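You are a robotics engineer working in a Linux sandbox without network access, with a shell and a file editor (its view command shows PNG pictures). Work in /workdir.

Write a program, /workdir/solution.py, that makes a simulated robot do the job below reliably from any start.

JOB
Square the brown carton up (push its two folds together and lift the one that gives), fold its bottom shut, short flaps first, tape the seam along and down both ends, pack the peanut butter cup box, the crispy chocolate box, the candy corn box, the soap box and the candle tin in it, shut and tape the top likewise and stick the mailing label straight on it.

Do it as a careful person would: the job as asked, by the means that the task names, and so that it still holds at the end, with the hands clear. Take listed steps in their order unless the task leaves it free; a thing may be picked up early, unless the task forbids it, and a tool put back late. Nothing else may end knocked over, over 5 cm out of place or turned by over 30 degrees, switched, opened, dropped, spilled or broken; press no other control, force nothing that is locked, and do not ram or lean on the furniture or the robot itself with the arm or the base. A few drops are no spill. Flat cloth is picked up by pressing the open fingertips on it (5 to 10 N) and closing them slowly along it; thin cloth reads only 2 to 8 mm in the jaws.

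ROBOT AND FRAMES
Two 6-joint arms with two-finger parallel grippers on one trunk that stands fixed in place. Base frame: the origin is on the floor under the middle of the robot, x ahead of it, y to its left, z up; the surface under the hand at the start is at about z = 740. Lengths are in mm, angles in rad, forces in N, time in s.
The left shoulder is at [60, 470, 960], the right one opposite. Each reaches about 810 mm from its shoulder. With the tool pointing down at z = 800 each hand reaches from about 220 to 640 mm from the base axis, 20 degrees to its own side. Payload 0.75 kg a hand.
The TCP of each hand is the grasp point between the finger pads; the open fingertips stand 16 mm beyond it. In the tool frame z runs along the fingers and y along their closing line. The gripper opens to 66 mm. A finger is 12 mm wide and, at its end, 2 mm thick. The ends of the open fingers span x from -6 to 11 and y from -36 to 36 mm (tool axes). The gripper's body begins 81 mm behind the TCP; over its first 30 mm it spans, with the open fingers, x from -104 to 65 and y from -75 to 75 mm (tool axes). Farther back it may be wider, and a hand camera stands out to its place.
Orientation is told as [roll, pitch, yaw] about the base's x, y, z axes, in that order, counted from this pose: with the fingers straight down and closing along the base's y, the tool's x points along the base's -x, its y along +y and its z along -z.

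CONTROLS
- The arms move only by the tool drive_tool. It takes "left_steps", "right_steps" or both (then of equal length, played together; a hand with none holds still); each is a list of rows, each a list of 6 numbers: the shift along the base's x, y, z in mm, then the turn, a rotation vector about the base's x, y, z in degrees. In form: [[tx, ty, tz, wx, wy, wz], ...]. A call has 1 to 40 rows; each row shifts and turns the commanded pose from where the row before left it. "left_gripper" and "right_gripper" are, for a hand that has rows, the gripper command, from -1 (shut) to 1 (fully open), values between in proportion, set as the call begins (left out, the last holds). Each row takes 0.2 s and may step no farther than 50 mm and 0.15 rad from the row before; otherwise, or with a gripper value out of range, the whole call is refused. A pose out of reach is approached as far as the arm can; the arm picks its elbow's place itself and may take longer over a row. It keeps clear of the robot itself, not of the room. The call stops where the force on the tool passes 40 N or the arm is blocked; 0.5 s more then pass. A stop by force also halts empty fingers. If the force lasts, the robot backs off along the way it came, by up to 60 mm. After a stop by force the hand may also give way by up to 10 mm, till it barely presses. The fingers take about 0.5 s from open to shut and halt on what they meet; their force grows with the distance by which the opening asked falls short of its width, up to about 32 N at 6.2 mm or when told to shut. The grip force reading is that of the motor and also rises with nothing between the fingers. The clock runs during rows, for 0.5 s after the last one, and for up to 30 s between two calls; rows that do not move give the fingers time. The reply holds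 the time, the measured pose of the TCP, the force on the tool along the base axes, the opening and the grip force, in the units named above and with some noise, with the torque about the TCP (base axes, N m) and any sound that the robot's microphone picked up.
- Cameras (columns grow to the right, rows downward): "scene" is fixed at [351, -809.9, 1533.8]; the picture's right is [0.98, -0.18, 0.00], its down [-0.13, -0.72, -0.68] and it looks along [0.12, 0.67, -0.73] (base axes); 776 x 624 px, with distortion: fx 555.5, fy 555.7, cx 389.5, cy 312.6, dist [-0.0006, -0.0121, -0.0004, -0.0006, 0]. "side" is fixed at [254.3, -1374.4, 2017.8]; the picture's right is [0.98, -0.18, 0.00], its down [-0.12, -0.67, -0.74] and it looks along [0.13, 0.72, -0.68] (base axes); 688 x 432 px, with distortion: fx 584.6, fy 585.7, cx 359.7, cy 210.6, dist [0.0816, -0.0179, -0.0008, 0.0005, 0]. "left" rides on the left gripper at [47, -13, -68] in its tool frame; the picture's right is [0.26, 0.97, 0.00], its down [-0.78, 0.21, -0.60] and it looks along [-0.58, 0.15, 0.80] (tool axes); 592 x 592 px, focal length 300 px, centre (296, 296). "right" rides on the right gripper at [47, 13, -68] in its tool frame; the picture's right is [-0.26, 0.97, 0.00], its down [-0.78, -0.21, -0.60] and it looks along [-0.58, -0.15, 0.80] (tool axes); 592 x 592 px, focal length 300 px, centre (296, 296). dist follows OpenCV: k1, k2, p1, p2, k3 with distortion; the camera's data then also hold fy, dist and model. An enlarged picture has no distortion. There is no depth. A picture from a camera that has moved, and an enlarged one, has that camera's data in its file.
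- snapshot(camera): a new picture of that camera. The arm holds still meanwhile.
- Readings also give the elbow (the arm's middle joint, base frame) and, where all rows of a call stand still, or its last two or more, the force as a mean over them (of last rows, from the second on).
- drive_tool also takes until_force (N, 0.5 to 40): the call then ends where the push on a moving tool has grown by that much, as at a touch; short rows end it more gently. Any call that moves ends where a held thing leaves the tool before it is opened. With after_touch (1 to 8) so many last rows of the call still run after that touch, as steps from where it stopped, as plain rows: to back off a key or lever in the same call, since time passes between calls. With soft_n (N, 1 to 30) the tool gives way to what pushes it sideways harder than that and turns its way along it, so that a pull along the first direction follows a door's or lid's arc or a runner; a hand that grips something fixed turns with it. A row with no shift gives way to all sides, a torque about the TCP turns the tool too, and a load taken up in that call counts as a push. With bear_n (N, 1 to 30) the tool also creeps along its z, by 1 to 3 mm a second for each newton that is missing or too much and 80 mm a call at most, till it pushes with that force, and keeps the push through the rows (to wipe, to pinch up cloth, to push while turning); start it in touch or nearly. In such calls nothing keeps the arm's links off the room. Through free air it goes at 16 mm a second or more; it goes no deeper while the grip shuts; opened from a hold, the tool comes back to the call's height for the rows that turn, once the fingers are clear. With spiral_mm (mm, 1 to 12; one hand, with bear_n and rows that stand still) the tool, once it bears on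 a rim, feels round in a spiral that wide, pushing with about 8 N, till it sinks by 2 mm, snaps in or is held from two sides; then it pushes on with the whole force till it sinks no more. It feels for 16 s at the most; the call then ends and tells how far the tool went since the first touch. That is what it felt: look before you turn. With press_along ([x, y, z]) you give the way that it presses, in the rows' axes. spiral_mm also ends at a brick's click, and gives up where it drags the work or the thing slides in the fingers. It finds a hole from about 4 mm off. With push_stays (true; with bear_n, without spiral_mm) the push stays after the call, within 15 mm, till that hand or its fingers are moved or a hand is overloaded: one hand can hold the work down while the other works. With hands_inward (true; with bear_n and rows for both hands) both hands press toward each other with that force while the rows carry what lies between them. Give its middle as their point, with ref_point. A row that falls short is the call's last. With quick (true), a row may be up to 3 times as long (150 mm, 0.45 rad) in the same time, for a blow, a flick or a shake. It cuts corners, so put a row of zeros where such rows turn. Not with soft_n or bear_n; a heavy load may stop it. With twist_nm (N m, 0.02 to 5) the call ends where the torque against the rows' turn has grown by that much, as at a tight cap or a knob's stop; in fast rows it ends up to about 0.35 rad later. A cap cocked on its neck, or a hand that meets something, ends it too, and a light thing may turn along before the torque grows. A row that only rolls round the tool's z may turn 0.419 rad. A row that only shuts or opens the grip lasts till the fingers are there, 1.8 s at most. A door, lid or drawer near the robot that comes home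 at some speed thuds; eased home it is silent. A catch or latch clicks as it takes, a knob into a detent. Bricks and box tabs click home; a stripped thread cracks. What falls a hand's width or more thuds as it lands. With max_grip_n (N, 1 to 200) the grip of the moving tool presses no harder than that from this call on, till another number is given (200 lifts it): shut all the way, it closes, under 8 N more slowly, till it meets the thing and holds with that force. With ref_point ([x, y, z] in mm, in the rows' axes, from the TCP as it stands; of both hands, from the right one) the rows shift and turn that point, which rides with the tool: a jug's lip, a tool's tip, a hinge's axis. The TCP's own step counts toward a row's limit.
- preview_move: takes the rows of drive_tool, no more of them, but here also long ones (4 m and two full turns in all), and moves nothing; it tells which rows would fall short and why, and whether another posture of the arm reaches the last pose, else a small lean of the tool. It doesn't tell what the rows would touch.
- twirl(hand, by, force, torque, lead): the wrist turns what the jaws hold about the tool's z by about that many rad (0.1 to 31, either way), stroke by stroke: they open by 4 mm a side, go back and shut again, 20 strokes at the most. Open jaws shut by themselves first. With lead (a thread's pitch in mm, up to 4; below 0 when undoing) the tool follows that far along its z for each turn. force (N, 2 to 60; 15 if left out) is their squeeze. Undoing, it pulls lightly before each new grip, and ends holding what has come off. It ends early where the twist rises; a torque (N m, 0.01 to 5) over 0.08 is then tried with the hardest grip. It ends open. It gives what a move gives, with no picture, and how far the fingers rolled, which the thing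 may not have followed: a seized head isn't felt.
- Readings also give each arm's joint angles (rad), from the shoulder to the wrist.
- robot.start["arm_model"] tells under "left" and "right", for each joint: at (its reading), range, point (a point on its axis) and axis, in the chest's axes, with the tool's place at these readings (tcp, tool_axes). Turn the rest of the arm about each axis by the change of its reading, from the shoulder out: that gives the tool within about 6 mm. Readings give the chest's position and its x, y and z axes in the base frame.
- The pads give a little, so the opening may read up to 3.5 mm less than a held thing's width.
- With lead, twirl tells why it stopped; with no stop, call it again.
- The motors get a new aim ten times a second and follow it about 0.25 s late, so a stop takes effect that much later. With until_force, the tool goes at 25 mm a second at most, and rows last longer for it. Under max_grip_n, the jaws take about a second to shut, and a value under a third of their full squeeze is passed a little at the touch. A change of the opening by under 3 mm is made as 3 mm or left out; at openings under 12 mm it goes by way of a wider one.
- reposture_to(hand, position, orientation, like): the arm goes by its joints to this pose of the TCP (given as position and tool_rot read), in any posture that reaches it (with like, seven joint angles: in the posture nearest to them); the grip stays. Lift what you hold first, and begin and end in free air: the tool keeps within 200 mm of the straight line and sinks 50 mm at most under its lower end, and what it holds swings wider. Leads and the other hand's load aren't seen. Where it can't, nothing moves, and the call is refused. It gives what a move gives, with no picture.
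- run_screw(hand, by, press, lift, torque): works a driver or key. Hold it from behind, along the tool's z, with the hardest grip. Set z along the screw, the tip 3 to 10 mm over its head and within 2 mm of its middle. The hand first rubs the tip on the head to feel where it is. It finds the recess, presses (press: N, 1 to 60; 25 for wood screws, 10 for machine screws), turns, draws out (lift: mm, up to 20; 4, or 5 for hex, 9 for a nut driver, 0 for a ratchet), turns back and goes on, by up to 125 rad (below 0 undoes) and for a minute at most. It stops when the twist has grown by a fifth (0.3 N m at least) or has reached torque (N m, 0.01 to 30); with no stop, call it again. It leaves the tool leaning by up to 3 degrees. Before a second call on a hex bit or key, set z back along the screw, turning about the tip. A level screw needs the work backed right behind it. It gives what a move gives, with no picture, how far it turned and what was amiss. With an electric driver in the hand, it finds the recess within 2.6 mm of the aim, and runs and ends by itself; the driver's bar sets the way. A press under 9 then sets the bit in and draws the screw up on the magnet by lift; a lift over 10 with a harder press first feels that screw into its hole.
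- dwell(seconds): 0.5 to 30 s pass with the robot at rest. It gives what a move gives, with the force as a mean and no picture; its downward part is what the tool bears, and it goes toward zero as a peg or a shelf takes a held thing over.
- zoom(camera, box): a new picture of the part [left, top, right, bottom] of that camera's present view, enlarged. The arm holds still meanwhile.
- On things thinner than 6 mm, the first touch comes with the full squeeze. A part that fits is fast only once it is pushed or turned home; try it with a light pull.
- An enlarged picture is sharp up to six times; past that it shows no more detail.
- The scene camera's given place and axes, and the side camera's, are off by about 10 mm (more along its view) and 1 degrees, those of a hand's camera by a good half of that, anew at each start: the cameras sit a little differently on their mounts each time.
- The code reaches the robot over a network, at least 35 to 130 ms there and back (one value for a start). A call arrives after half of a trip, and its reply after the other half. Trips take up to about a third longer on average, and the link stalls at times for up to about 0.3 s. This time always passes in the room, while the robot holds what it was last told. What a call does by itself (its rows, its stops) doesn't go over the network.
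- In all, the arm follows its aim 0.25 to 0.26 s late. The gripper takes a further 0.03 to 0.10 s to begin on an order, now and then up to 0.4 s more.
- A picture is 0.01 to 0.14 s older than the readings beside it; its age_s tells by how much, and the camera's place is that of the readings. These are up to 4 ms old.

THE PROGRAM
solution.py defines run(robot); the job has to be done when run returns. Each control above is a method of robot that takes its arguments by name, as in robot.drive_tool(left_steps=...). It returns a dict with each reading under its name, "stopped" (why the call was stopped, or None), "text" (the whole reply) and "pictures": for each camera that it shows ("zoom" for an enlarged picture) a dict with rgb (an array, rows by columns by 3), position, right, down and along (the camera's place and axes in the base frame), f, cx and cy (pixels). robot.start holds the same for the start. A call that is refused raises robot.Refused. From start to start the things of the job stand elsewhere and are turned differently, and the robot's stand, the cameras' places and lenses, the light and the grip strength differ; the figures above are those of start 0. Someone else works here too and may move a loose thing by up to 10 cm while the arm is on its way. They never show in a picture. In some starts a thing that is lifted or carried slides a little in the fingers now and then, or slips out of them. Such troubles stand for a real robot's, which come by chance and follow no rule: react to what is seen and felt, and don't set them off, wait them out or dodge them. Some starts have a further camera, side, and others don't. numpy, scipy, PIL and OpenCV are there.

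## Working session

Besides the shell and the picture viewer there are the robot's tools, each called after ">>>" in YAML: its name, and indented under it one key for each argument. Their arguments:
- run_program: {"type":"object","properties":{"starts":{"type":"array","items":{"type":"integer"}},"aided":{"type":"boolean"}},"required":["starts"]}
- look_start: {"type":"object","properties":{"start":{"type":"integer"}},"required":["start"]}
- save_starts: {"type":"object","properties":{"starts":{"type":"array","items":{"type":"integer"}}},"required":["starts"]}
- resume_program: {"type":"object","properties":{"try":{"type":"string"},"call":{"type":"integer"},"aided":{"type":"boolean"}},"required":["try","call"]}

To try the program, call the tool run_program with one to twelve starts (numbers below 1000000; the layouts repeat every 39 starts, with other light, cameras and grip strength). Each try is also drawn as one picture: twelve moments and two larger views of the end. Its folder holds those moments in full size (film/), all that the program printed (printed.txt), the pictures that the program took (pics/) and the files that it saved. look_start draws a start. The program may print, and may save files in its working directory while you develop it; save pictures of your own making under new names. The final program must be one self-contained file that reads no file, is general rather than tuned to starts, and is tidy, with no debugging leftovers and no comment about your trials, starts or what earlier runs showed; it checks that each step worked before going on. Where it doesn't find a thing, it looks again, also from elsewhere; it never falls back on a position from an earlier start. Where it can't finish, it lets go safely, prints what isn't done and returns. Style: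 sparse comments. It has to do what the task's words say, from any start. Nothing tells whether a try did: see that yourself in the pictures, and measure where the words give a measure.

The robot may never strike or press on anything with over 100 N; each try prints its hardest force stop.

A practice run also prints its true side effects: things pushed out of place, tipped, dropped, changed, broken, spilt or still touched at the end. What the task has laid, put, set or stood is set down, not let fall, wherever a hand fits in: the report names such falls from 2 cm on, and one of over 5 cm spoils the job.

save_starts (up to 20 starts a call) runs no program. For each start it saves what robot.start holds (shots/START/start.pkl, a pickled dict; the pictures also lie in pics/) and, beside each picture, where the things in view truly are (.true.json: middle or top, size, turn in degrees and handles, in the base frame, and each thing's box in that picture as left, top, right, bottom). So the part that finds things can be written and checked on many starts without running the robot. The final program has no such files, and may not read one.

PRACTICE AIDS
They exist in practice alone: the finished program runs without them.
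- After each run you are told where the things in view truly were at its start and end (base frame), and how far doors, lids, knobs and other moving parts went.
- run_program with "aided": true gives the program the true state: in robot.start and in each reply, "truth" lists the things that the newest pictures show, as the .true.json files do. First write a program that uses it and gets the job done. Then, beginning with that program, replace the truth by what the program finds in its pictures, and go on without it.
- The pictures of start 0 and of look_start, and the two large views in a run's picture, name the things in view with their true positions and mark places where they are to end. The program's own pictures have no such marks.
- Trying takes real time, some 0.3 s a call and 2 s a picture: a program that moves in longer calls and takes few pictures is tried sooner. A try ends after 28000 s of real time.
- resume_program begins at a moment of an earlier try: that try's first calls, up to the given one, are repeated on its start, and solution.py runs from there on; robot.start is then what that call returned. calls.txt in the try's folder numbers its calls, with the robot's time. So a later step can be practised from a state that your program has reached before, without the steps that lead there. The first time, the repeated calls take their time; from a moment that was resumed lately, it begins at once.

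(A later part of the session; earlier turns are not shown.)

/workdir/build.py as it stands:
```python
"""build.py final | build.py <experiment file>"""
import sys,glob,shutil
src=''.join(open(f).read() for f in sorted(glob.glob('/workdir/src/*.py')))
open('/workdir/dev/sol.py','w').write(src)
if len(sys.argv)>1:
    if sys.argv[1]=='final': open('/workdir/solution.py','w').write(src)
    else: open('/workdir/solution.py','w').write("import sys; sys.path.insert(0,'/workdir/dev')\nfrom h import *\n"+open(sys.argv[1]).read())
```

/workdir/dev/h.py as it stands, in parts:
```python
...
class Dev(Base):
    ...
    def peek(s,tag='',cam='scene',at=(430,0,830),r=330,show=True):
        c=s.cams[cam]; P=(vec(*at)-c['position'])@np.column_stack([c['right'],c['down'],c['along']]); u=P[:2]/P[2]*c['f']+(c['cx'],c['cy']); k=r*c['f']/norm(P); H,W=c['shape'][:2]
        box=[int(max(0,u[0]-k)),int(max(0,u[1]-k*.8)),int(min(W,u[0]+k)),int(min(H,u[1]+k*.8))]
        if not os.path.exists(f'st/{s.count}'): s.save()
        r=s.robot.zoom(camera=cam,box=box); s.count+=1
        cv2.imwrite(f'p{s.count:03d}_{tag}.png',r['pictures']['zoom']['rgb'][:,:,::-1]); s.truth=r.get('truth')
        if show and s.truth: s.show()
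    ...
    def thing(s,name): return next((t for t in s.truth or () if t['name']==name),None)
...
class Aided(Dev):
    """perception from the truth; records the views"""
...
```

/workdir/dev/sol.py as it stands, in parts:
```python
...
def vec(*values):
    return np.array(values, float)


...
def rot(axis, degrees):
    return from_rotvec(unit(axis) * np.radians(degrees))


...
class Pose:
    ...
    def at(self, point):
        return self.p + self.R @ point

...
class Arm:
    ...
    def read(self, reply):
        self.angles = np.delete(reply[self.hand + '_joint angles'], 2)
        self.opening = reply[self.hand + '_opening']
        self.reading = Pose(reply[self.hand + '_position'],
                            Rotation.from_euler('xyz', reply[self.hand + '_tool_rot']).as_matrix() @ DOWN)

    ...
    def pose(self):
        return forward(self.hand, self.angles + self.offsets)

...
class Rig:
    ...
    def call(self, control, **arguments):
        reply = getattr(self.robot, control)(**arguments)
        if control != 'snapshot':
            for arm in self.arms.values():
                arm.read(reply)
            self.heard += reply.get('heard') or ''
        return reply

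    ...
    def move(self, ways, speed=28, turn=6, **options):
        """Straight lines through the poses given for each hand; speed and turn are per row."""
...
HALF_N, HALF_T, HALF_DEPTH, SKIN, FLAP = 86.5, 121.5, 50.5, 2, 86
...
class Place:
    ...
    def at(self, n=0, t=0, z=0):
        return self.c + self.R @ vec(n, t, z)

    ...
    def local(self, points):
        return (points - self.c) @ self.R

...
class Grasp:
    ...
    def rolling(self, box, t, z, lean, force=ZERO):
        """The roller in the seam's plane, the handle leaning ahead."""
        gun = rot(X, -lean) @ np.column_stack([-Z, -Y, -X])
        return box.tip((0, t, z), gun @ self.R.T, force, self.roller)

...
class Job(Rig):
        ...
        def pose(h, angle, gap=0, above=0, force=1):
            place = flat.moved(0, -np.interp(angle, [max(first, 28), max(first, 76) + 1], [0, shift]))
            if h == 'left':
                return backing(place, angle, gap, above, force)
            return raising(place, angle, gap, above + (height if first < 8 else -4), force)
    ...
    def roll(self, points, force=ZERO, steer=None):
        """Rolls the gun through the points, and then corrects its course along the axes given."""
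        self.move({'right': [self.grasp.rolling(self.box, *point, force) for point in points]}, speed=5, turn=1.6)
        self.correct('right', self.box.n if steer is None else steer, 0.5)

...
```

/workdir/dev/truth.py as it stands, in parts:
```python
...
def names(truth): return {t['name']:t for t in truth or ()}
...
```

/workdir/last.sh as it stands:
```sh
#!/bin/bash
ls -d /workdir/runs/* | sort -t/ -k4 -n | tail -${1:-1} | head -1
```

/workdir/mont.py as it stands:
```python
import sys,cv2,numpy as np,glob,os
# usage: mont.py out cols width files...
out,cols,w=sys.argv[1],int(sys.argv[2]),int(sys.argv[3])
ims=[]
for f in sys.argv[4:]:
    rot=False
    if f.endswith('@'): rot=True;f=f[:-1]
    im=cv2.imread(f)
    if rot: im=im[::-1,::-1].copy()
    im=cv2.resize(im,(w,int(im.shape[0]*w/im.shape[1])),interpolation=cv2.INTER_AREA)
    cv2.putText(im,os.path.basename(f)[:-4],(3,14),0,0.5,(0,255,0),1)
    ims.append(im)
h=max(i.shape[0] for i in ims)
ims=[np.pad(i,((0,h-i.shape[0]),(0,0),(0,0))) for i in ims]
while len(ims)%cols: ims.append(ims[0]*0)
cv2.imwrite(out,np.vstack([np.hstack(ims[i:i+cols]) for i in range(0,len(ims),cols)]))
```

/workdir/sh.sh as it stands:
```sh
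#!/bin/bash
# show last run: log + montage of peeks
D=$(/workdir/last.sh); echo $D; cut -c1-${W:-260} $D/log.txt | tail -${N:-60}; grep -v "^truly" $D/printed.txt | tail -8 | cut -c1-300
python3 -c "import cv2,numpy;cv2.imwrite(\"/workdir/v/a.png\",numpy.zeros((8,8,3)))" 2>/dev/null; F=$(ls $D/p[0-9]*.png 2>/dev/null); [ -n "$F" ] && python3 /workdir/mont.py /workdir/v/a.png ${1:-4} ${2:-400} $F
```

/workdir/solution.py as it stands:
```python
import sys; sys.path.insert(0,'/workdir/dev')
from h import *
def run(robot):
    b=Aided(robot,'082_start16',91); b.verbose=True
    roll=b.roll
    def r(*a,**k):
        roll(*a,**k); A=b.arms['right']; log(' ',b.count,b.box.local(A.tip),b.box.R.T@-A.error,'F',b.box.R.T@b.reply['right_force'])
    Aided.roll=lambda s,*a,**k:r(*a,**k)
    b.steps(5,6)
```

View /workdir/v/a.png

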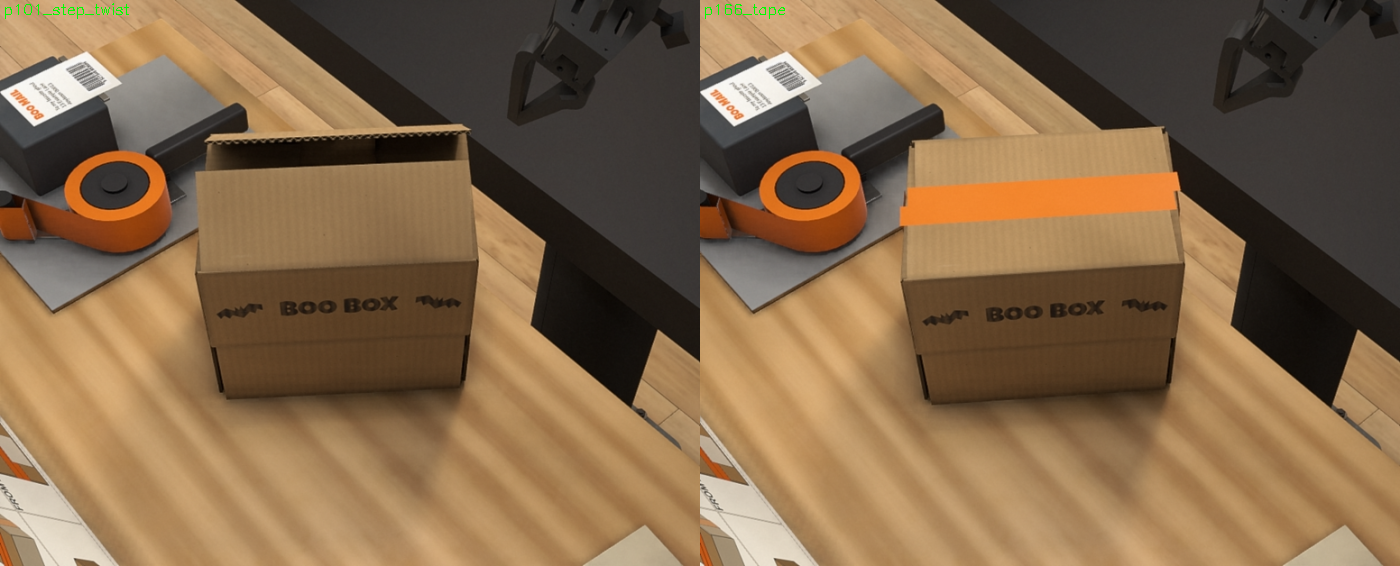

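```bash
cd /workdir; cat > exp/e1.py <<'E'
def run(robot):
    b=Aided(robot,'087_start16',143); b.verbose=True; A=b.arms['right']; box=b.box; top=b.rim+SKIN
    def st(tag):
        G=box.R.T@A.pose.R@b.grasp.R; b.call('snapshot',camera='scene'); g=b.thing('black tape gun'); T=names(b.truth)
        c=box.local(vec(*g['centre'])); h=box.local(vec(*g['handles'][0])); d=(h-c)[1:]; lean=np.degrees(np.arctan2(d[0],d[1])-np.arctan2(17,94))
        M=rot(X,-lean)@np.column_stack([-Z,-Y,-X]); roller=c-M@vec(-141,50,0)
        w=T.get(C+' left wall'); 
        log(' ',tag,b.count,box.local(A.tip),'lean %.1f'%np.degrees(np.arctan2(-G[1,0],-G[2,0])),'true',roller,'%.1f'%lean,'wall',w and box.local(vec(*w['centre'])),A.opening)
    st('start')
    for d in (8,21,35,48,60,70):
        b.roll([(136,top-d,45)],-4.8*Y,[box.n,Z]); st(d)
    for l in (42,39,36,33):
        b.roll([(136,top-70,l)],-3.5*Y); st(l)
    b.move({'right': b.grasp.rolling(box, 156, top-50, 32)}, speed=6); st('off')
E
python3 build.py exp/e1.py
```

```text
(no output)
```

>>> resume_program:
  try: "087_start16"
  call: 143
  aided: true

```text
start 16: the program ran to its end; ended at 313 s after 23 calls; force stops 0; side effects: parcel gun is still touched; parcel back bottom is still touched; picture: runs/088_start16/film.png
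truly, at the start (base frame, mm): brown carton middle [439.0, 75.0, 742.0], turned -90.0 degrees; peanut butter cup box middle [611.0, 437.0, 760.0], turned -6.0 degrees; brown carton inside top [394.0, 75.0, 828.0], turned -90.0 degrees; crispy chocolate box middle [601.0, 345.0, 759.0], turned -4.0 degrees; candy corn box middle [477.0, 452.0, 761.0], turned -9.0 degrees; soap box middle [472.0, 359.0, 761.0], turned -6.0 degrees; candle tin middle [384.0, 408.0, 764.0], turned -96.0 degrees; mailing label middle [464.0, -469.0, 821.0], turned -90.0 degrees; brown carton back bottom flap middle [345.0, -95.0, 752.0], turned to 0.0 degrees (shut 90.0, open 0.0); brown carton front bottom flap middle [345.0, 75.0, 742.0], turned to 0.0 degrees (shut 90.0, open 0.0); brown carton left bottom flap middle [349.0, 110.0, 749.0], turned to 0.0 degrees (shut 90.0, open 0.0); brown carton back wall middle [439.0, -95.0, 752.0], turned to 178.0 degrees (shut 90.0, open 0.0); brown carton right bottom flap middle [349.0, -130.0, 745.0], turned to -0.0 degrees (shut 90.0, open 0.0); brown carton left wall middle [439.0, 110.0, 749.0], turned to 2.0 degrees (shut 90.0, open 0.0); brown carton right wall middle [439.0, -130.0, 745.0], turned to 2.0 degrees (shut 90.0, open 0.0); brown carton back top flap middle [533.0, -95.0, 752.0], turned to 0.0 degrees (shut 90.0, open 0.0)
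truly, at the end (base frame, mm): brown carton middle [347.0, -113.0, 876.0], turned -36.0 degrees; peanut butter cup box middle [611.0, 437.0, 760.0], turned -6.0 degrees; brown carton inside top [399.0, -43.0, 921.0], turned -36.0 degrees; crispy chocolate box middle [601.0, 345.0, 759.0], turned -4.0 degrees; candy corn box middle [477.0, 452.0, 761.0], turned -9.0 degrees; soap box middle [472.0, 359.0, 761.0], turned -6.0 degrees; candle tin middle [384.0, 408.0, 764.0], turned -96.0 degrees; mailing label middle [464.0, -469.0, 821.0], turned -90.0 degrees; brown carton back bottom flap middle [430.0, -11.0, 927.0], turned to 90.3 degrees (shut 90.0, open 0.0); brown carton back wall middle [455.0, 23.0, 876.0], turned to 92.3 degrees (shut 90.0, open 0.0); black tape gun middle [251.0, 70.0, 1011.0], turned -34.0 degrees; brown carton right bottom flap middle [466.0, -90.0, 920.0], turned to 93.8 degrees (shut 90.0, open 0.0); brown carton left bottom flap middle [337.0, 1.0, 920.0], turned to 94.9 degrees (shut 90.0, open 0.0); brown carton front bottom flap middle [373.0, -78.0, 927.0], turned to 90.3 degrees (shut 90.0, open 0.0); brown carton left wall middle [303.0, 27.0, 876.0], turned to 87.7 degrees (shut 90.0, open 0.0); brown carton right wall middle [500.0, -117.0, 876.0], turned to 87.7 degrees (shut 90.0, open 0.0)
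truly, parts that move: brown carton back bottom flap turns from 90 (shut) to 0 (open) degrees: 0 at the start, 0 to 90.4 on the way, 90.3 at the end; brown carton front bottom flap turns from 90 (shut) to 0 (open) degrees: 0 at the start, 0 to 90.4 on the way, 90.3 at the end; brown carton left bottom flap turns from 90 (shut) to 0 (open) degrees: 0 at the start, 0 to 95.1 on the way, 94.9 at the end; brown carton back wall turns from 90 (shut) to 0 (open) degrees: 178 at the start, 91.6 to 178 on the way, 92.3 at the end; brown carton right bottom flap turns from 90 (shut) to 0 (open) degrees: -0 at the start, -0 to 93.9 on the way, 93.8 at the end; brown carton left wall turns from 90 (shut) to 0 (open) degrees: 2 at the start, 2 to 88.4 on the way, 87.7 at the end; brown carton right wall turns from 90 (shut) to 0 (open) degrees: 2 at the start, 2 to 88.4 on the way, 87.7 at the end; brown carton back top flap turns from 90 (shut) to 0 (open) degrees: 0 at the start, 0 to 0 on the way, 0 at the end
```

```bash
cd /workdir; N=90 W=200 ./sh.sh 2 700
```

```text
/workdir/runs/088_start16
  start 144 [  0.2 141.6 917.6] lean 45.2 true [ -1.1 139.3 916.3] 45.3 wall [  0.4 124.2 876. ] 21.8
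  heard 145 rip
  8 146 [  2.7 124.3 927.1] lean 47.8 true [  1.1 135.3 916.7] 43.0 wall [ -1.4 121.6 876. ] 23.0
  21 148 [  0.6 123.8 915.2] lean 47.6 true [ -1.9 136.7 903.7] 42.0 wall [ -1.4 121.6 876. ] 23.0
  35 150 [  0.6 123.5 892.3] lean 47.8 true [ -1.1 135.6 881.4] 42.7 wall [ -1.4 121.6 876. ] 23.0
  48 152 [  1.8 123.7 879.3] lean 47.8 true [  0.3 135.2 868.5] 42.7 wall [ -1.4 121.6 876. ] 23.0
  60 154 [ -0.2 123.9 869. ] lean 47.6 true [ -1.9 136.2 857.9] 42.2 wall [ -1.4 121.6 876. ] 23.0
  70 156 [  1.1 124.8 863.1] lean 48.4 true [ -1.5 137.1 850.7] 43.0 wall [ -1.4 121.6 876. ] 23.0
  42 158 [ -2.7 133.9 855. ] lean 43.4 true [ -6.1 146.4 845.3] 38.2 wall [ -1.4 121.6 876. ] 23.0
  39 160 [ -1.  138.5 856. ] lean 40.1 true [ -5.1 151.5 845.8] 35.0 wall [ -1.4 121.6 876. ] 23.0
  36 162 [ -1.  142.  855.7] lean 36.9 true [ -5.7 156.1 847.7] 31.5 wall [ -2.2 121.  876. ] 23.0
  33 164 [ -0.8 145.6 858.2] lean 33.7 true [ -6.3 159.2 850.3] 28.7 wall [ -2.2 121.  876. ] 23.0
  off 166 [ -0.6 153.8 870.6] lean 33.0 true [  0.9 162.9 863.6] 29.4 wall [ -2.2 121.  876. ] 22.5
```

```bash
cd /workdir
cat > exp/e1.py <<'E'
def run(robot):
    b=Aided(robot,'087_start16',143); b.verbose=True; A=b.arms['right']; box=b.box; top=b.rim+SKIN
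    def st(tag):
        G=box.R.T@A.pose.R@b.grasp.R; b.call('snapshot',camera='scene'); g=b.thing('black tape gun'); T=names(b.truth)
        c=box.local(vec(*g['centre'])); h=box.local(vec(*g['handles'][0])); d=(h-c)[1:]; lean=np.degrees(np.arctan2(d[0],d[1])-np.arctan2(17,94))
        M=rot(X,-lean)@np.column_stack([-Z,-Y,-X]); roller=c-M@vec(-141,50,0)
        w=T.get(C+' left wall'); 
        log(' ',tag,b.count,box.local(A.tip),'lean %.1f'%np.degrees(np.arctan2(-G[1,0],-G[2,0])),'true',roller,'%.1f'%lean,'wall',w and box.local(vec(*w['centre'])),A.opening)
    give=0
    for d in (8,8,19,30,41,52):
        b.roll([(136-give,top-d+give,46)],-4.2*Y,[box.n,Z]); st(d)
        give=np.clip(136-box.local(A.tip)[1],0,18)
    for l in (42,39,36,33):
        b.roll([(136-give,top-d+give,l)],-3.5*Y); st(l)
    b.move({'right': b.grasp.rolling(box, 150, top-30, 32)}, speed=6); st('off')
    b.hp('left')
E
python3 build.py exp/e1.py
```

```text
(no output)
```

>>> resume_program:
  try: "087_start16"
  call: 143
  aided: true

```text
start 16: the program ran to its end; ended at 313 s after 23 calls; force stops 0; side effects: parcel gun is still touched; parcel back bottom is still touched; picture: runs/089_start16/film.png
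truly, at the start (base frame, mm): brown carton middle [439.0, 75.0, 742.0], turned -90.0 degrees; peanut butter cup box middle [611.0, 437.0, 760.0], turned -6.0 degrees; brown carton inside top [394.0, 75.0, 828.0], turned -90.0 degrees; crispy chocolate box middle [601.0, 345.0, 759.0], turned -4.0 degrees; candy corn box middle [477.0, 452.0, 761.0], turned -9.0 degrees; soap box middle [472.0, 359.0, 761.0], turned -6.0 degrees; candle tin middle [384.0, 408.0, 764.0], turned -96.0 degrees; mailing label middle [464.0, -469.0, 821.0], turned -90.0 degrees; brown carton back bottom flap middle [345.0, -95.0, 752.0], turned to 0.0 degrees (shut 90.0, open 0.0); brown carton front bottom flap middle [345.0, 75.0, 742.0], turned to 0.0 degrees (shut 90.0, open 0.0); brown carton left bottom flap middle [349.0, 110.0, 749.0], turned to 0.0 degrees (shut 90.0, open 0.0); brown carton back wall middle [439.0, -95.0, 752.0], turned to 178.0 degrees (shut 90.0, open 0.0); brown carton right bottom flap middle [349.0, -130.0, 745.0], turned to -0.0 degrees (shut 90.0, open 0.0); brown carton left wall middle [439.0, 110.0, 749.0], turned to 2.0 degrees (shut 90.0, open 0.0); brown carton right wall middle [439.0, -130.0, 745.0], turned to 2.0 degrees (shut 90.0, open 0.0); brown carton back top flap middle [533.0, -95.0, 752.0], turned to 0.0 degrees (shut 90.0, open 0.0)
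truly, at the end (base frame, mm): brown carton middle [347.0, -113.0, 876.0], turned -36.0 degrees; peanut butter cup box middle [611.0, 437.0, 760.0], turned -6.0 degrees; brown carton inside top [398.0, -43.0, 921.0], turned -36.0 degrees; crispy chocolate box middle [601.0, 345.0, 759.0], turned -4.0 degrees; candy corn box middle [477.0, 452.0, 761.0], turned -9.0 degrees; soap box middle [472.0, 359.0, 761.0], turned -6.0 degrees; candle tin middle [384.0, 408.0, 764.0], turned -96.0 degrees; mailing label middle [464.0, -469.0, 821.0], turned -90.0 degrees; brown carton back bottom flap middle [429.0, -12.0, 927.0], turned to 90.3 degrees (shut 90.0, open 0.0); brown carton back wall middle [455.0, 23.0, 876.0], turned to 92.2 degrees (shut 90.0, open 0.0); black tape gun middle [257.0, 67.0, 1034.0], turned -30.0 degrees; brown carton right bottom flap middle [465.0, -91.0, 920.0], turned to 93.8 degrees (shut 90.0, open 0.0); brown carton left bottom flap middle [336.0, 0.0, 920.0], turned to 94.9 degrees (shut 90.0, open 0.0); brown carton front bottom flap middle [373.0, -78.0, 927.0], turned to 90.3 degrees (shut 90.0, open 0.0); brown carton left wall middle [303.0, 27.0, 876.0], turned to 87.8 degrees (shut 90.0, open 0.0); brown carton right wall middle [499.0, -117.0, 876.0], turned to 87.8 degrees (shut 90.0, open 0.0)
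truly, parts that move: brown carton back bottom flap turns from 90 (shut) to 0 (open) degrees: 0 at the start, 0 to 90.3 on the way, 90.3 at the end; brown carton front bottom flap turns from 90 (shut) to 0 (open) degrees: 0 at the start, 0 to 90.4 on the way, 90.3 at the end; brown carton left bottom flap turns from 90 (shut) to 0 (open) degrees: 0 at the start, 0 to 94.9 on the way, 94.9 at the end; brown carton back wall turns from 90 (shut) to 0 (open) degrees: 178 at the start, 92.2 to 178 on the way, 92.2 at the end; brown carton right bottom flap turns from 90 (shut) to 0 (open) degrees: -0 at the start, -0 to 93.8 on the way, 93.8 at the end; brown carton left wall turns from 90 (shut) to 0 (open) degrees: 2 at the start, 2 to 87.8 on the way, 87.8 at the end; brown carton right wall turns from 90 (shut) to 0 (open) degrees: 2 at the start, 2 to 87.8 on the way, 87.8 at the end; brown carton back top flap turns from 90 (shut) to 0 (open) degrees: 0 at the start, 0 to 0 on the way, 0 at the end
```

```bash
cd /workdir; N=90 W=200 ./sh.sh 2 700
```

```text
/workdir/runs/089_start16
  heard 144 rip
  8 145 [ -0.3 132.7 925. ] lean 48.2 true [ -0.7 137.2 918.2] 45.3 wall [ -1.4 121.6 876. ] 22.5
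  8 147 [  2.6 124.7 930. ] lean 48.4 true [ -0.9 134.5 919.5] 43.7 wall [ -2.2 121.  876. ] 23.0
  heard 148 rip
  19 149 [  1.  123.6 920.5] lean 46.9 true [ -2.9 137.5 908.6] 40.8 wall [ -2.2 121.  876. ] 23.0
  30 151 [  1.5 123.4 913.6] lean 46.7 true [ -2.3 136.  901.9] 41.1 wall [ -2.2 121.  876. ] 23.0
  heard 152 snap, rip
  41 153 [  0.4 123.4 898.2] lean 46.8 true [ -2.3 136.7 885.6] 40.8 wall [ -2.2 121.  876. ] 23.0
  heard 154 snap
  52 155 [  0.4 123.1 889.4] lean 46.7 true [ -2.3 137.3 876.4] 40.6 wall [ -2.2 121.  876. ] 23.0
  42 157 [ -4.4 123.3 881.3] lean 41.7 true [ -4.7 136.5 871.6] 36.1 wall [ -2.2 121.  876. ] 23.2
  39 159 [ -1.8 123.4 882.4] lean 39.3 true [ -2.5 139.  871.7] 33.3 wall [ -2.2 121.  876. ] 23.2
  36 161 [  0.6 123.4 884.8] lean 36.1 true [ -2.1 140.  874.9] 30.1 wall [ -2.2 121.  876. ] 23.2
  33 163 [  0.8 124.6 887. ] lean 33.0 true [ -2.3 140.8 878.8] 27.3 wall [ -2.2 121.  876. ] 23.2
  off 165 [ -0.7 148.5 893.9] lean 32.9 true [  2.1 155.8 886.7] 29.5 wall [ -2.2 121.  876. ] 22.5
```

```bash
cd /workdir
sed -i 's/top-d+give,46/top-d+0.9*give,52/; s/(42,39,36,33)/(47,44,41,38)/; s/for d in (8,8,19,30,41,52)/b.roll([(142,top-8,52)])\n    for d in (8,8,19,30,41,52)/; s/top-d+give,l/top-d+0.9*give,l/' exp/e1.py; python3 build.py exp/e1.py
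```

```text
(no output)
```

>>> resume_program:
  try: "087_start16"
  call: 143
  aided: true

```text
start 16: the program ran to its end; ended at 316 s after 24 calls; force stops 0; side effects: parcel gun is still touched; parcel back bottom is still touched; picture: runs/090_start16/film.png
truly, at the start (base frame, mm): brown carton middle [439.0, 75.0, 742.0], turned -90.0 degrees; peanut butter cup box middle [611.0, 437.0, 760.0], turned -6.0 degrees; brown carton inside top [394.0, 75.0, 828.0], turned -90.0 degrees; crispy chocolate box middle [601.0, 345.0, 759.0], turned -4.0 degrees; candy corn box middle [477.0, 452.0, 761.0], turned -9.0 degrees; soap box middle [472.0, 359.0, 761.0], turned -6.0 degrees; candle tin middle [384.0, 408.0, 764.0], turned -96.0 degrees; mailing label middle [464.0, -469.0, 821.0], turned -90.0 degrees; brown carton back bottom flap middle [345.0, -95.0, 752.0], turned to 0.0 degrees (shut 90.0, open 0.0); brown carton front bottom flap middle [345.0, 75.0, 742.0], turned to 0.0 degrees (shut 90.0, open 0.0); brown carton left bottom flap middle [349.0, 110.0, 749.0], turned to 0.0 degrees (shut 90.0, open 0.0); brown carton back wall middle [439.0, -95.0, 752.0], turned to 178.0 degrees (shut 90.0, open 0.0); brown carton right bottom flap middle [349.0, -130.0, 745.0], turned to -0.0 degrees (shut 90.0, open 0.0); brown carton left wall middle [439.0, 110.0, 749.0], turned to 2.0 degrees (shut 90.0, open 0.0); brown carton right wall middle [439.0, -130.0, 745.0], turned to 2.0 degrees (shut 90.0, open 0.0); brown carton back top flap middle [533.0, -95.0, 752.0], turned to 0.0 degrees (shut 90.0, open 0.0)
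truly, at the end (base frame, mm): brown carton middle [350.0, -115.0, 876.0], turned -35.0 degrees; peanut butter cup box middle [611.0, 437.0, 760.0], turned -6.0 degrees; brown carton inside top [400.0, -45.0, 921.0], turned -35.0 degrees; crispy chocolate box middle [601.0, 345.0, 759.0], turned -4.0 degrees; candy corn box middle [477.0, 452.0, 761.0], turned -9.0 degrees; soap box middle [472.0, 359.0, 761.0], turned -6.0 degrees; candle tin middle [384.0, 408.0, 764.0], turned -96.0 degrees; mailing label middle [464.0, -469.0, 821.0], turned -90.0 degrees; brown carton back bottom flap middle [430.0, -13.0, 927.0], turned to 90.3 degrees (shut 90.0, open 0.0); brown carton back wall middle [455.0, 22.0, 876.0], turned to 92.2 degrees (shut 90.0, open 0.0); black tape gun middle [244.0, 65.0, 1062.0], turned -32.0 degrees; brown carton left bottom flap middle [337.0, -2.0, 919.0], turned to 94.9 degrees (shut 90.0, open 0.0); brown carton right bottom flap middle [467.0, -91.0, 920.0], turned to 93.8 degrees (shut 90.0, open 0.0); brown carton front bottom flap middle [375.0, -80.0, 927.0], turned to 90.3 degrees (shut 90.0, open 0.0); brown carton left wall middle [303.0, 24.0, 876.0], turned to 87.8 degrees (shut 90.0, open 0.0); brown carton right wall middle [502.0, -117.0, 876.0], turned to 87.8 degrees (shut 90.0, open 0.0)
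truly, parts that move: brown carton back bottom flap turns from 90 (shut) to 0 (open) degrees: 0 at the start, 0 to 90.3 on the way, 90.3 at the end; brown carton front bottom flap turns from 90 (shut) to 0 (open) degrees: 0 at the start, 0 to 90.4 on the way, 90.3 at the end; brown carton left bottom flap turns from 90 (shut) to 0 (open) degrees: 0 at the start, 0 to 94.9 on the way, 94.9 at the end; brown carton back wall turns from 90 (shut) to 0 (open) degrees: 178 at the start, 92.2 to 178 on the way, 92.2 at the end; brown carton right bottom flap turns from 90 (shut) to 0 (open) degrees: -0 at the start, -0 to 93.8 on the way, 93.8 at the end; brown carton left wall turns from 90 (shut) to 0 (open) degrees: 2 at the start, 2 to 87.8 on the way, 87.8 at the end; brown carton right wall turns from 90 (shut) to 0 (open) degrees: 2 at the start, 2 to 87.8 on the way, 87.8 at the end; brown carton back top flap turns from 90 (shut) to 0 (open) degrees: 0 at the start, 0 to 0 on the way, 0 at the end
```

```bash
cd /workdir; N=90 W=200 ./sh.sh 2 700
```

```text
/workdir/runs/090_start16
  heard 145 rip
  8 146 [  2.6 133.6 927.3] lean 52.7 true [ -0.6 136.6 921.8] 50.5 wall [ -0.6 122.2 876. ] 22.0
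  8 148 [  3.1 132.  927.3] lean 52.8 true [ -1.5 133.6 923.3] 50.9 wall [ -1.4 121.6 876. ] 22.2
  19 150 [  3.2 131.9 928. ] lean 53.7 true [ -2.8 133.9 923.1] 51.5 wall [ -1.4 121.6 876. ] 22.2
  30 152 [  2.1 137.8 920.7] lean 57.3 true [ -7.2 135.3 921.1] 57.5 wall [ -1.4 121.6 876. ] 21.8
  41 154 [  3.5 143.7 910.8] lean 59.9 true [ -7.  135.6 919.7] 63.2 wall [ -1.4 121.6 876. ] 22.2
  52 156 [  0.3 149.9 901.1] lean 59.8 true [-10.4 137.  916.5] 65.7 wall [ -2.2 121.  876. ] 23.0
  47 158 [ -1.  152.3 900.8] lean 52.2 true [-11. 135. 918.] 59.3 wall [ -4.6 119.2 876. ] 23.5
  44 160 [  0.2 153.8 902.1] lean 49.0 true [-11.2 135.  919. ] 56.2 wall [ -4.6 119.2 876. ] 23.5
  41 162 [  1.9 154.7 905.1] lean 45.6 true [-11.4 135.  920.6] 53.2 wall [ -4.6 119.2 876. ] 23.5
  38 164 [  2.  155.9 906.6] lean 42.0 true [-10.9 135.9 921.5] 49.6 wall [ -4.6 119.2 876. ] 23.5
  off 166 [  0.2 155.3 911.6] lean 34.6 true [ -7.3 133.6 923.9] 42.1 wall [ -4.6 119.2 876. ] 23.2
```

```bash
cd /workdir; cat > exp/e2.py <<'E'
def run(robot):
    b=Aided(robot,'090_start16',152); box=b.box
    b.peek('a',at=box.at(0,130,925),r=45,show=False)
    if 'side' in b.cams: b.peek('b',cam='side',at=box.at(0,130,925),r=60,show=False)
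    b.hp('right'); b.hp('left')
E
python3 build.py exp/e2.py
```

```text
(no output)
```

>>> resume_program:
  try: "090_start16"
  call: 152
  aided: true

```text
start 16: the program ran to its end; ended at 305 s after 4 calls; force stops 0; side effects: parcel gun is still touched; parcel back bottom is still touched; picture: runs/091_start16/film.png
truly, at the start (base frame, mm): brown carton middle [439.0, 75.0, 742.0], turned -90.0 degrees; peanut butter cup box middle [611.0, 437.0, 760.0], turned -6.0 degrees; brown carton inside top [394.0, 75.0, 828.0], turned -90.0 degrees; crispy chocolate box middle [601.0, 345.0, 759.0], turned -4.0 degrees; candy corn box middle [477.0, 452.0, 761.0], turned -9.0 degrees; soap box middle [472.0, 359.0, 761.0], turned -6.0 degrees; candle tin middle [384.0, 408.0, 764.0], turned -96.0 degrees; mailing label middle [464.0, -469.0, 821.0], turned -90.0 degrees; brown carton back bottom flap middle [345.0, -95.0, 752.0], turned to 0.0 degrees (shut 90.0, open 0.0); brown carton front bottom flap middle [345.0, 75.0, 742.0], turned to 0.0 degrees (shut 90.0, open 0.0); brown carton left bottom flap middle [349.0, 110.0, 749.0], turned to 0.0 degrees (shut 90.0, open 0.0); brown carton back wall middle [439.0, -95.0, 752.0], turned to 178.0 degrees (shut 90.0, open 0.0); brown carton right bottom flap middle [349.0, -130.0, 745.0], turned to -0.0 degrees (shut 90.0, open 0.0); brown carton left wall middle [439.0, 110.0, 749.0], turned to 2.0 degrees (shut 90.0, open 0.0); brown carton right wall middle [439.0, -130.0, 745.0], turned to 2.0 degrees (shut 90.0, open 0.0); brown carton back top flap middle [533.0, -95.0, 752.0], turned to 0.0 degrees (shut 90.0, open 0.0)
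truly, at the end (base frame, mm): brown carton middle [347.0, -113.0, 876.0], turned -36.0 degrees; peanut butter cup box middle [611.0, 437.0, 760.0], turned -6.0 degrees; brown carton inside top [398.0, -43.0, 921.0], turned -36.0 degrees; crispy chocolate box middle [601.0, 345.0, 759.0], turned -4.0 degrees; candy corn box middle [477.0, 452.0, 761.0], turned -9.0 degrees; soap box middle [472.0, 359.0, 761.0], turned -6.0 degrees; candle tin middle [384.0, 408.0, 764.0], turned -96.0 degrees; mailing label middle [464.0, -469.0, 821.0], turned -90.0 degrees; brown carton back bottom flap middle [429.0, -12.0, 927.0], turned to 90.3 degrees (shut 90.0, open 0.0); brown carton back wall middle [455.0, 23.0, 876.0], turned to 92.3 degrees (shut 90.0, open 0.0); black tape gun middle [215.0, 88.0, 1038.0], turned -33.0 degrees; brown carton right bottom flap middle [465.0, -90.0, 920.0], turned to 93.8 degrees (shut 90.0, open 0.0); brown carton left bottom flap middle [337.0, 1.0, 920.0], turned to 94.9 degrees (shut 90.0, open 0.0); brown carton front bottom flap middle [372.0, -78.0, 927.0], turned to 90.3 degrees (shut 90.0, open 0.0); brown carton left wall middle [303.0, 28.0, 876.0], turned to 87.8 degrees (shut 90.0, open 0.0); brown carton right wall middle [499.0, -117.0, 876.0], turned to 87.7 degrees (shut 90.0, open 0.0)
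truly, parts that move: brown carton back bottom flap turns from 90 (shut) to 0 (open) degrees: 0 at the start, 0 to 90.3 on the way, 90.3 at the end; brown carton front bottom flap turns from 90 (shut) to 0 (open) degrees: 0 at the start, 0 to 90.4 on the way, 90.3 at the end; brown carton left bottom flap turns from 90 (shut) to 0 (open) degrees: 0 at the start, 0 to 94.9 on the way, 94.9 at the end; brown carton back wall turns from 90 (shut) to 0 (open) degrees: 178 at the start, 92.3 to 178 on the way, 92.3 at the end; brown carton right bottom flap turns from 90 (shut) to 0 (open) degrees: -0 at the start, -0 to 93.8 on the way, 93.8 at the end; brown carton left wall turns from 90 (shut) to 0 (open) degrees: 2 at the start, 2 to 87.8 on the way, 87.8 at the end; brown carton right wall turns from 90 (shut) to 0 (open) degrees: 2 at the start, 2 to 87.7 on the way, 87.7 at the end; brown carton back top flap turns from 90 (shut) to 0 (open) degrees: 0 at the start, 0 to 0 on the way, 0 at the end
```

```bash
cd /workdir; N=90 W=200 ./sh.sh 2 700
```

```text
/workdir/runs/091_start16
```

View /workdir/v/a.png

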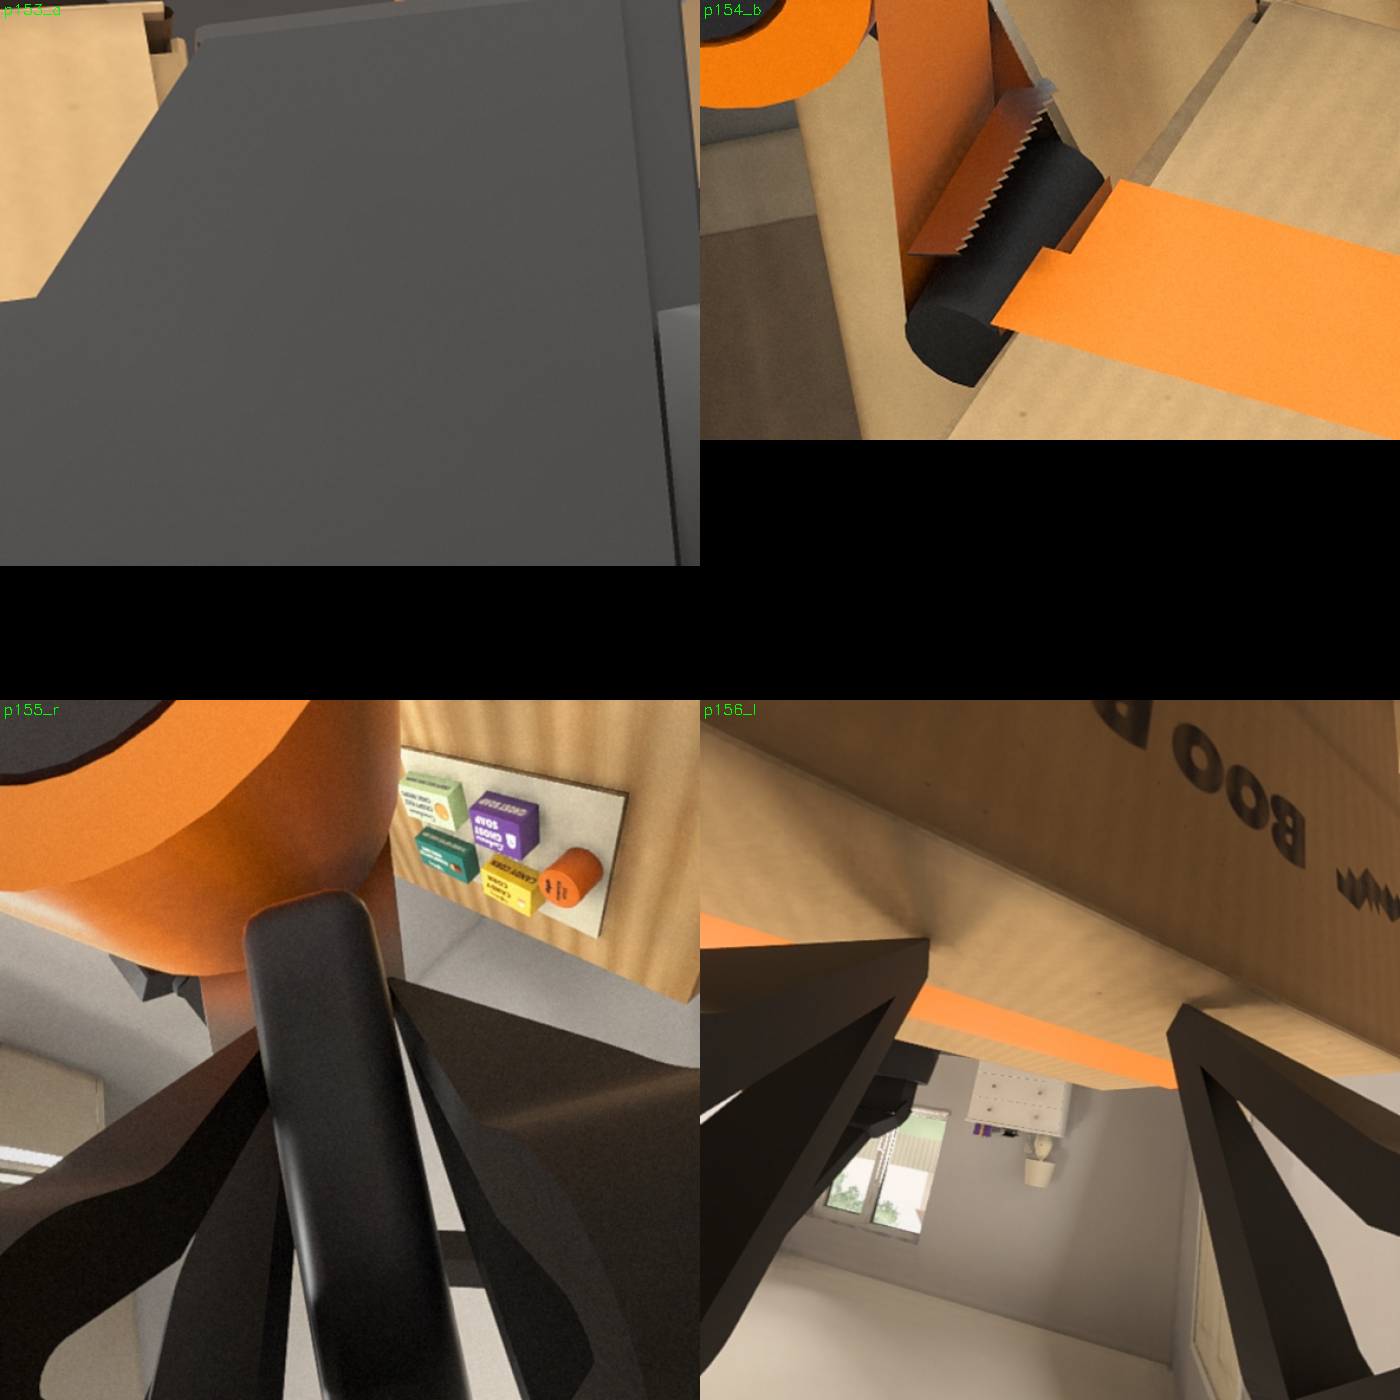

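```bash
cd /workdir
python3 - <<'E'
s=open('/workdir/exp/e1.py').read()
i=s.index("    give=0")
s=s[:i]+'''    give=0; L=50
    b.roll([(141,top-9,L)])
    b.roll([(136,top-9,L)],-5*Y,[box.n]); st('dab')
    b.roll([(140,top-9,L),(139,top-24,L)]); st('hop')
    for d in (24,27,39,52):
        b.roll([(136-give,top-d+0.8*give,L)],-4.2*Y,[box.n,Z]); st(d)
        give=np.clip(136-box.local(A.tip)[1],0,14)
    for l in (45,42,39,36):
        b.roll([(136-give,top-d+0.8*give,l)],-3.5*Y); st(l)
    b.move({'right': b.grasp.rolling(box, 150, top-30, 36)}, speed=6); st('off')
'''
open('/workdir/exp/e1.py','w').write(s)
E
python3 build.py exp/e1.py
```

```text
(no output)
```

>>> resume_program:
  try: "087_start16"
  call: 143
  aided: true

```text
start 16: the program ran to its end; ended at 315 s after 23 calls; force stops 0; side effects: parcel gun is still touched; parcel back bottom is still touched; picture: runs/092_start16/film.png
truly, at the start (base frame, mm): brown carton middle [439.0, 75.0, 742.0], turned -90.0 degrees; peanut butter cup box middle [611.0, 437.0, 760.0], turned -6.0 degrees; brown carton inside top [394.0, 75.0, 828.0], turned -90.0 degrees; crispy chocolate box middle [601.0, 345.0, 759.0], turned -4.0 degrees; candy corn box middle [477.0, 452.0, 761.0], turned -9.0 degrees; soap box middle [472.0, 359.0, 761.0], turned -6.0 degrees; candle tin middle [384.0, 408.0, 764.0], turned -96.0 degrees; mailing label middle [464.0, -469.0, 821.0], turned -90.0 degrees; brown carton back bottom flap middle [345.0, -95.0, 752.0], turned to 0.0 degrees (shut 90.0, open 0.0); brown carton front bottom flap middle [345.0, 75.0, 742.0], turned to 0.0 degrees (shut 90.0, open 0.0); brown carton left bottom flap middle [349.0, 110.0, 749.0], turned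 to 0.0 degrees (shut 90.0, open 0.0); brown carton back wall middle [439.0, -95.0, 752.0], turned to 178.0 degrees (shut 90.0, open 0.0); brown carton right bottom flap middle [349.0, -130.0, 745.0], turned to -0.0 degrees (shut 90.0, open 0.0); brown carton left wall middle [439.0, 110.0, 749.0], turned to 2.0 degrees (shut 90.0, open 0.0); brown carton right wall middle [439.0, -130.0, 745.0], turned to 2.0 degrees (shut 90.0, open 0.0); brown carton back top flap middle [533.0, -95.0, 752.0], turned to 0.0 degrees (shut 90.0, open 0.0)
truly, at the end (base frame, mm): brown carton middle [348.0, -113.0, 876.0], turned -36.0 degrees; peanut butter cup box middle [611.0, 437.0, 760.0], turned -6.0 degrees; brown carton inside top [399.0, -43.0, 921.0], turned -36.0 degrees; crispy chocolate box middle [601.0, 345.0, 759.0], turned -4.0 degrees; candy corn box middle [477.0, 452.0, 761.0], turned -9.0 degrees; soap box middle [472.0, 359.0, 761.0], turned -6.0 degrees; candle tin middle [384.0, 408.0, 764.0], turned -96.0 degrees; mailing label middle [464.0, -469.0, 821.0], turned -90.0 degrees; brown carton back bottom flap middle [430.0, -12.0, 927.0], turned to 90.3 degrees (shut 90.0, open 0.0); brown carton back wall middle [455.0, 23.0, 876.0], turned to 92.2 degrees (shut 90.0, open 0.0); black tape gun middle [249.0, 74.0, 1034.0], turned -32.0 degrees; brown carton right bottom flap middle [466.0, -90.0, 920.0], turned to 93.8 degrees (shut 90.0, open 0.0); brown carton left bottom flap middle [337.0, 0.0, 920.0], turned to 94.9 degrees (shut 90.0, open 0.0); brown carton front bottom flap middle [373.0, -79.0, 927.0], turned to 90.3 degrees (shut 90.0, open 0.0); brown carton left wall middle [303.0, 27.0, 876.0], turned to 87.8 degrees (shut 90.0, open 0.0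); brown carton right wall middle [500.0, -117.0, 876.0], turned to 87.8 degrees (shut 90.0, open 0.0)
truly, parts that move: brown carton back bottom flap turns from 90 (shut) to 0 (open) degrees: 0 at the start, 0 to 90.3 on the way, 90.3 at the end; brown carton front bottom flap turns from 90 (shut) to 0 (open) degrees: 0 at the start, 0 to 90.4 on the way, 90.3 at the end; brown carton left bottom flap turns from 90 (shut) to 0 (open) degrees: 0 at the start, 0 to 94.9 on the way, 94.9 at the end; brown carton back wall turns from 90 (shut) to 0 (open) degrees: 178 at the start, 92.2 to 178 on the way, 92.2 at the end; brown carton right bottom flap turns from 90 (shut) to 0 (open) degrees: -0 at the start, -0 to 93.8 on the way, 93.8 at the end; brown carton left wall turns from 90 (shut) to 0 (open) degrees: 2 at the start, 2 to 87.8 on the way, 87.8 at the end; brown carton right wall turns from 90 (shut) to 0 (open) degrees: 2 at the start, 2 to 87.8 on the way, 87.8 at the end; brown carton back top flap turns from 90 (shut) to 0 (open) degrees: 0 at the start, 0 to 0 on the way, 0 at the end
```

```bash
cd /workdir; N=90 W=200 ./sh.sh 2 700
```

```text
/workdir/runs/092_start16
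  heard 145 rip
  dab 146 [  3.6 130.2 926.4] lean 50.8 true [ -0.1 135.2 919.4] 47.9 wall [ -2.2 121.  876. ] 22.5
  hop 148 [ -1.8 139.1 904.3] lean 51.0 true [ -3.2 144.2 897.4] 47.9 wall [ -2.2 121.  876. ] 22.5
  heard 149 rip
  24 150 [  1.9 127.7 903.2] lean 51.2 true [  1.1 135.5 895.4] 47.1 wall [ -2.2 121.  876. ] 22.8
  27 152 [  0.8 121.4 909.5] lean 51.0 true [ -0.5 135.6 895.3] 44.4 wall [ -2.2 121.  876. ] 23.5
  39 154 [  1.8 121.2 905.9] lean 50.7 true [ -2.1 134.9 893.1] 44.2 wall [ -2.2 121.  876. ] 23.5
  heard 155 rip
  52 156 [ -0.3 120.6 888.3] lean 50.4 true [ -3.7 134.9 874.5] 43.7 wall [ -2.2 121.  876. ] 23.5
  heard 157 snap
  45 158 [ -2.8 120.8 883. ] lean 45.1 true [ -3.9 137.4 870.1] 38.0 wall [ -2.2 121.  876. ] 23.5
  42 160 [ -3.  120.9 882.4] lean 42.2 true [ -4.1 138.5 870.8] 35.0 wall [ -2.2 121.  876. ] 23.5
  39 162 [ -1.8 120.5 883.3] lean 39.4 true [ -2.9 138.1 873.2] 32.5 wall [ -2.2 121.  876. ] 23.5
  36 164 [  1.  121.  885.8] lean 36.3 true [ -1.7 139.7 876.6] 29.4 wall [ -2.2 121.  876. ] 23.5
  off 166 [ -0.7 148.3 896.7] lean 37.1 true [  2.9 158.1 888.4] 32.8 wall [ -2.2 121.  876. ] 22.8
```

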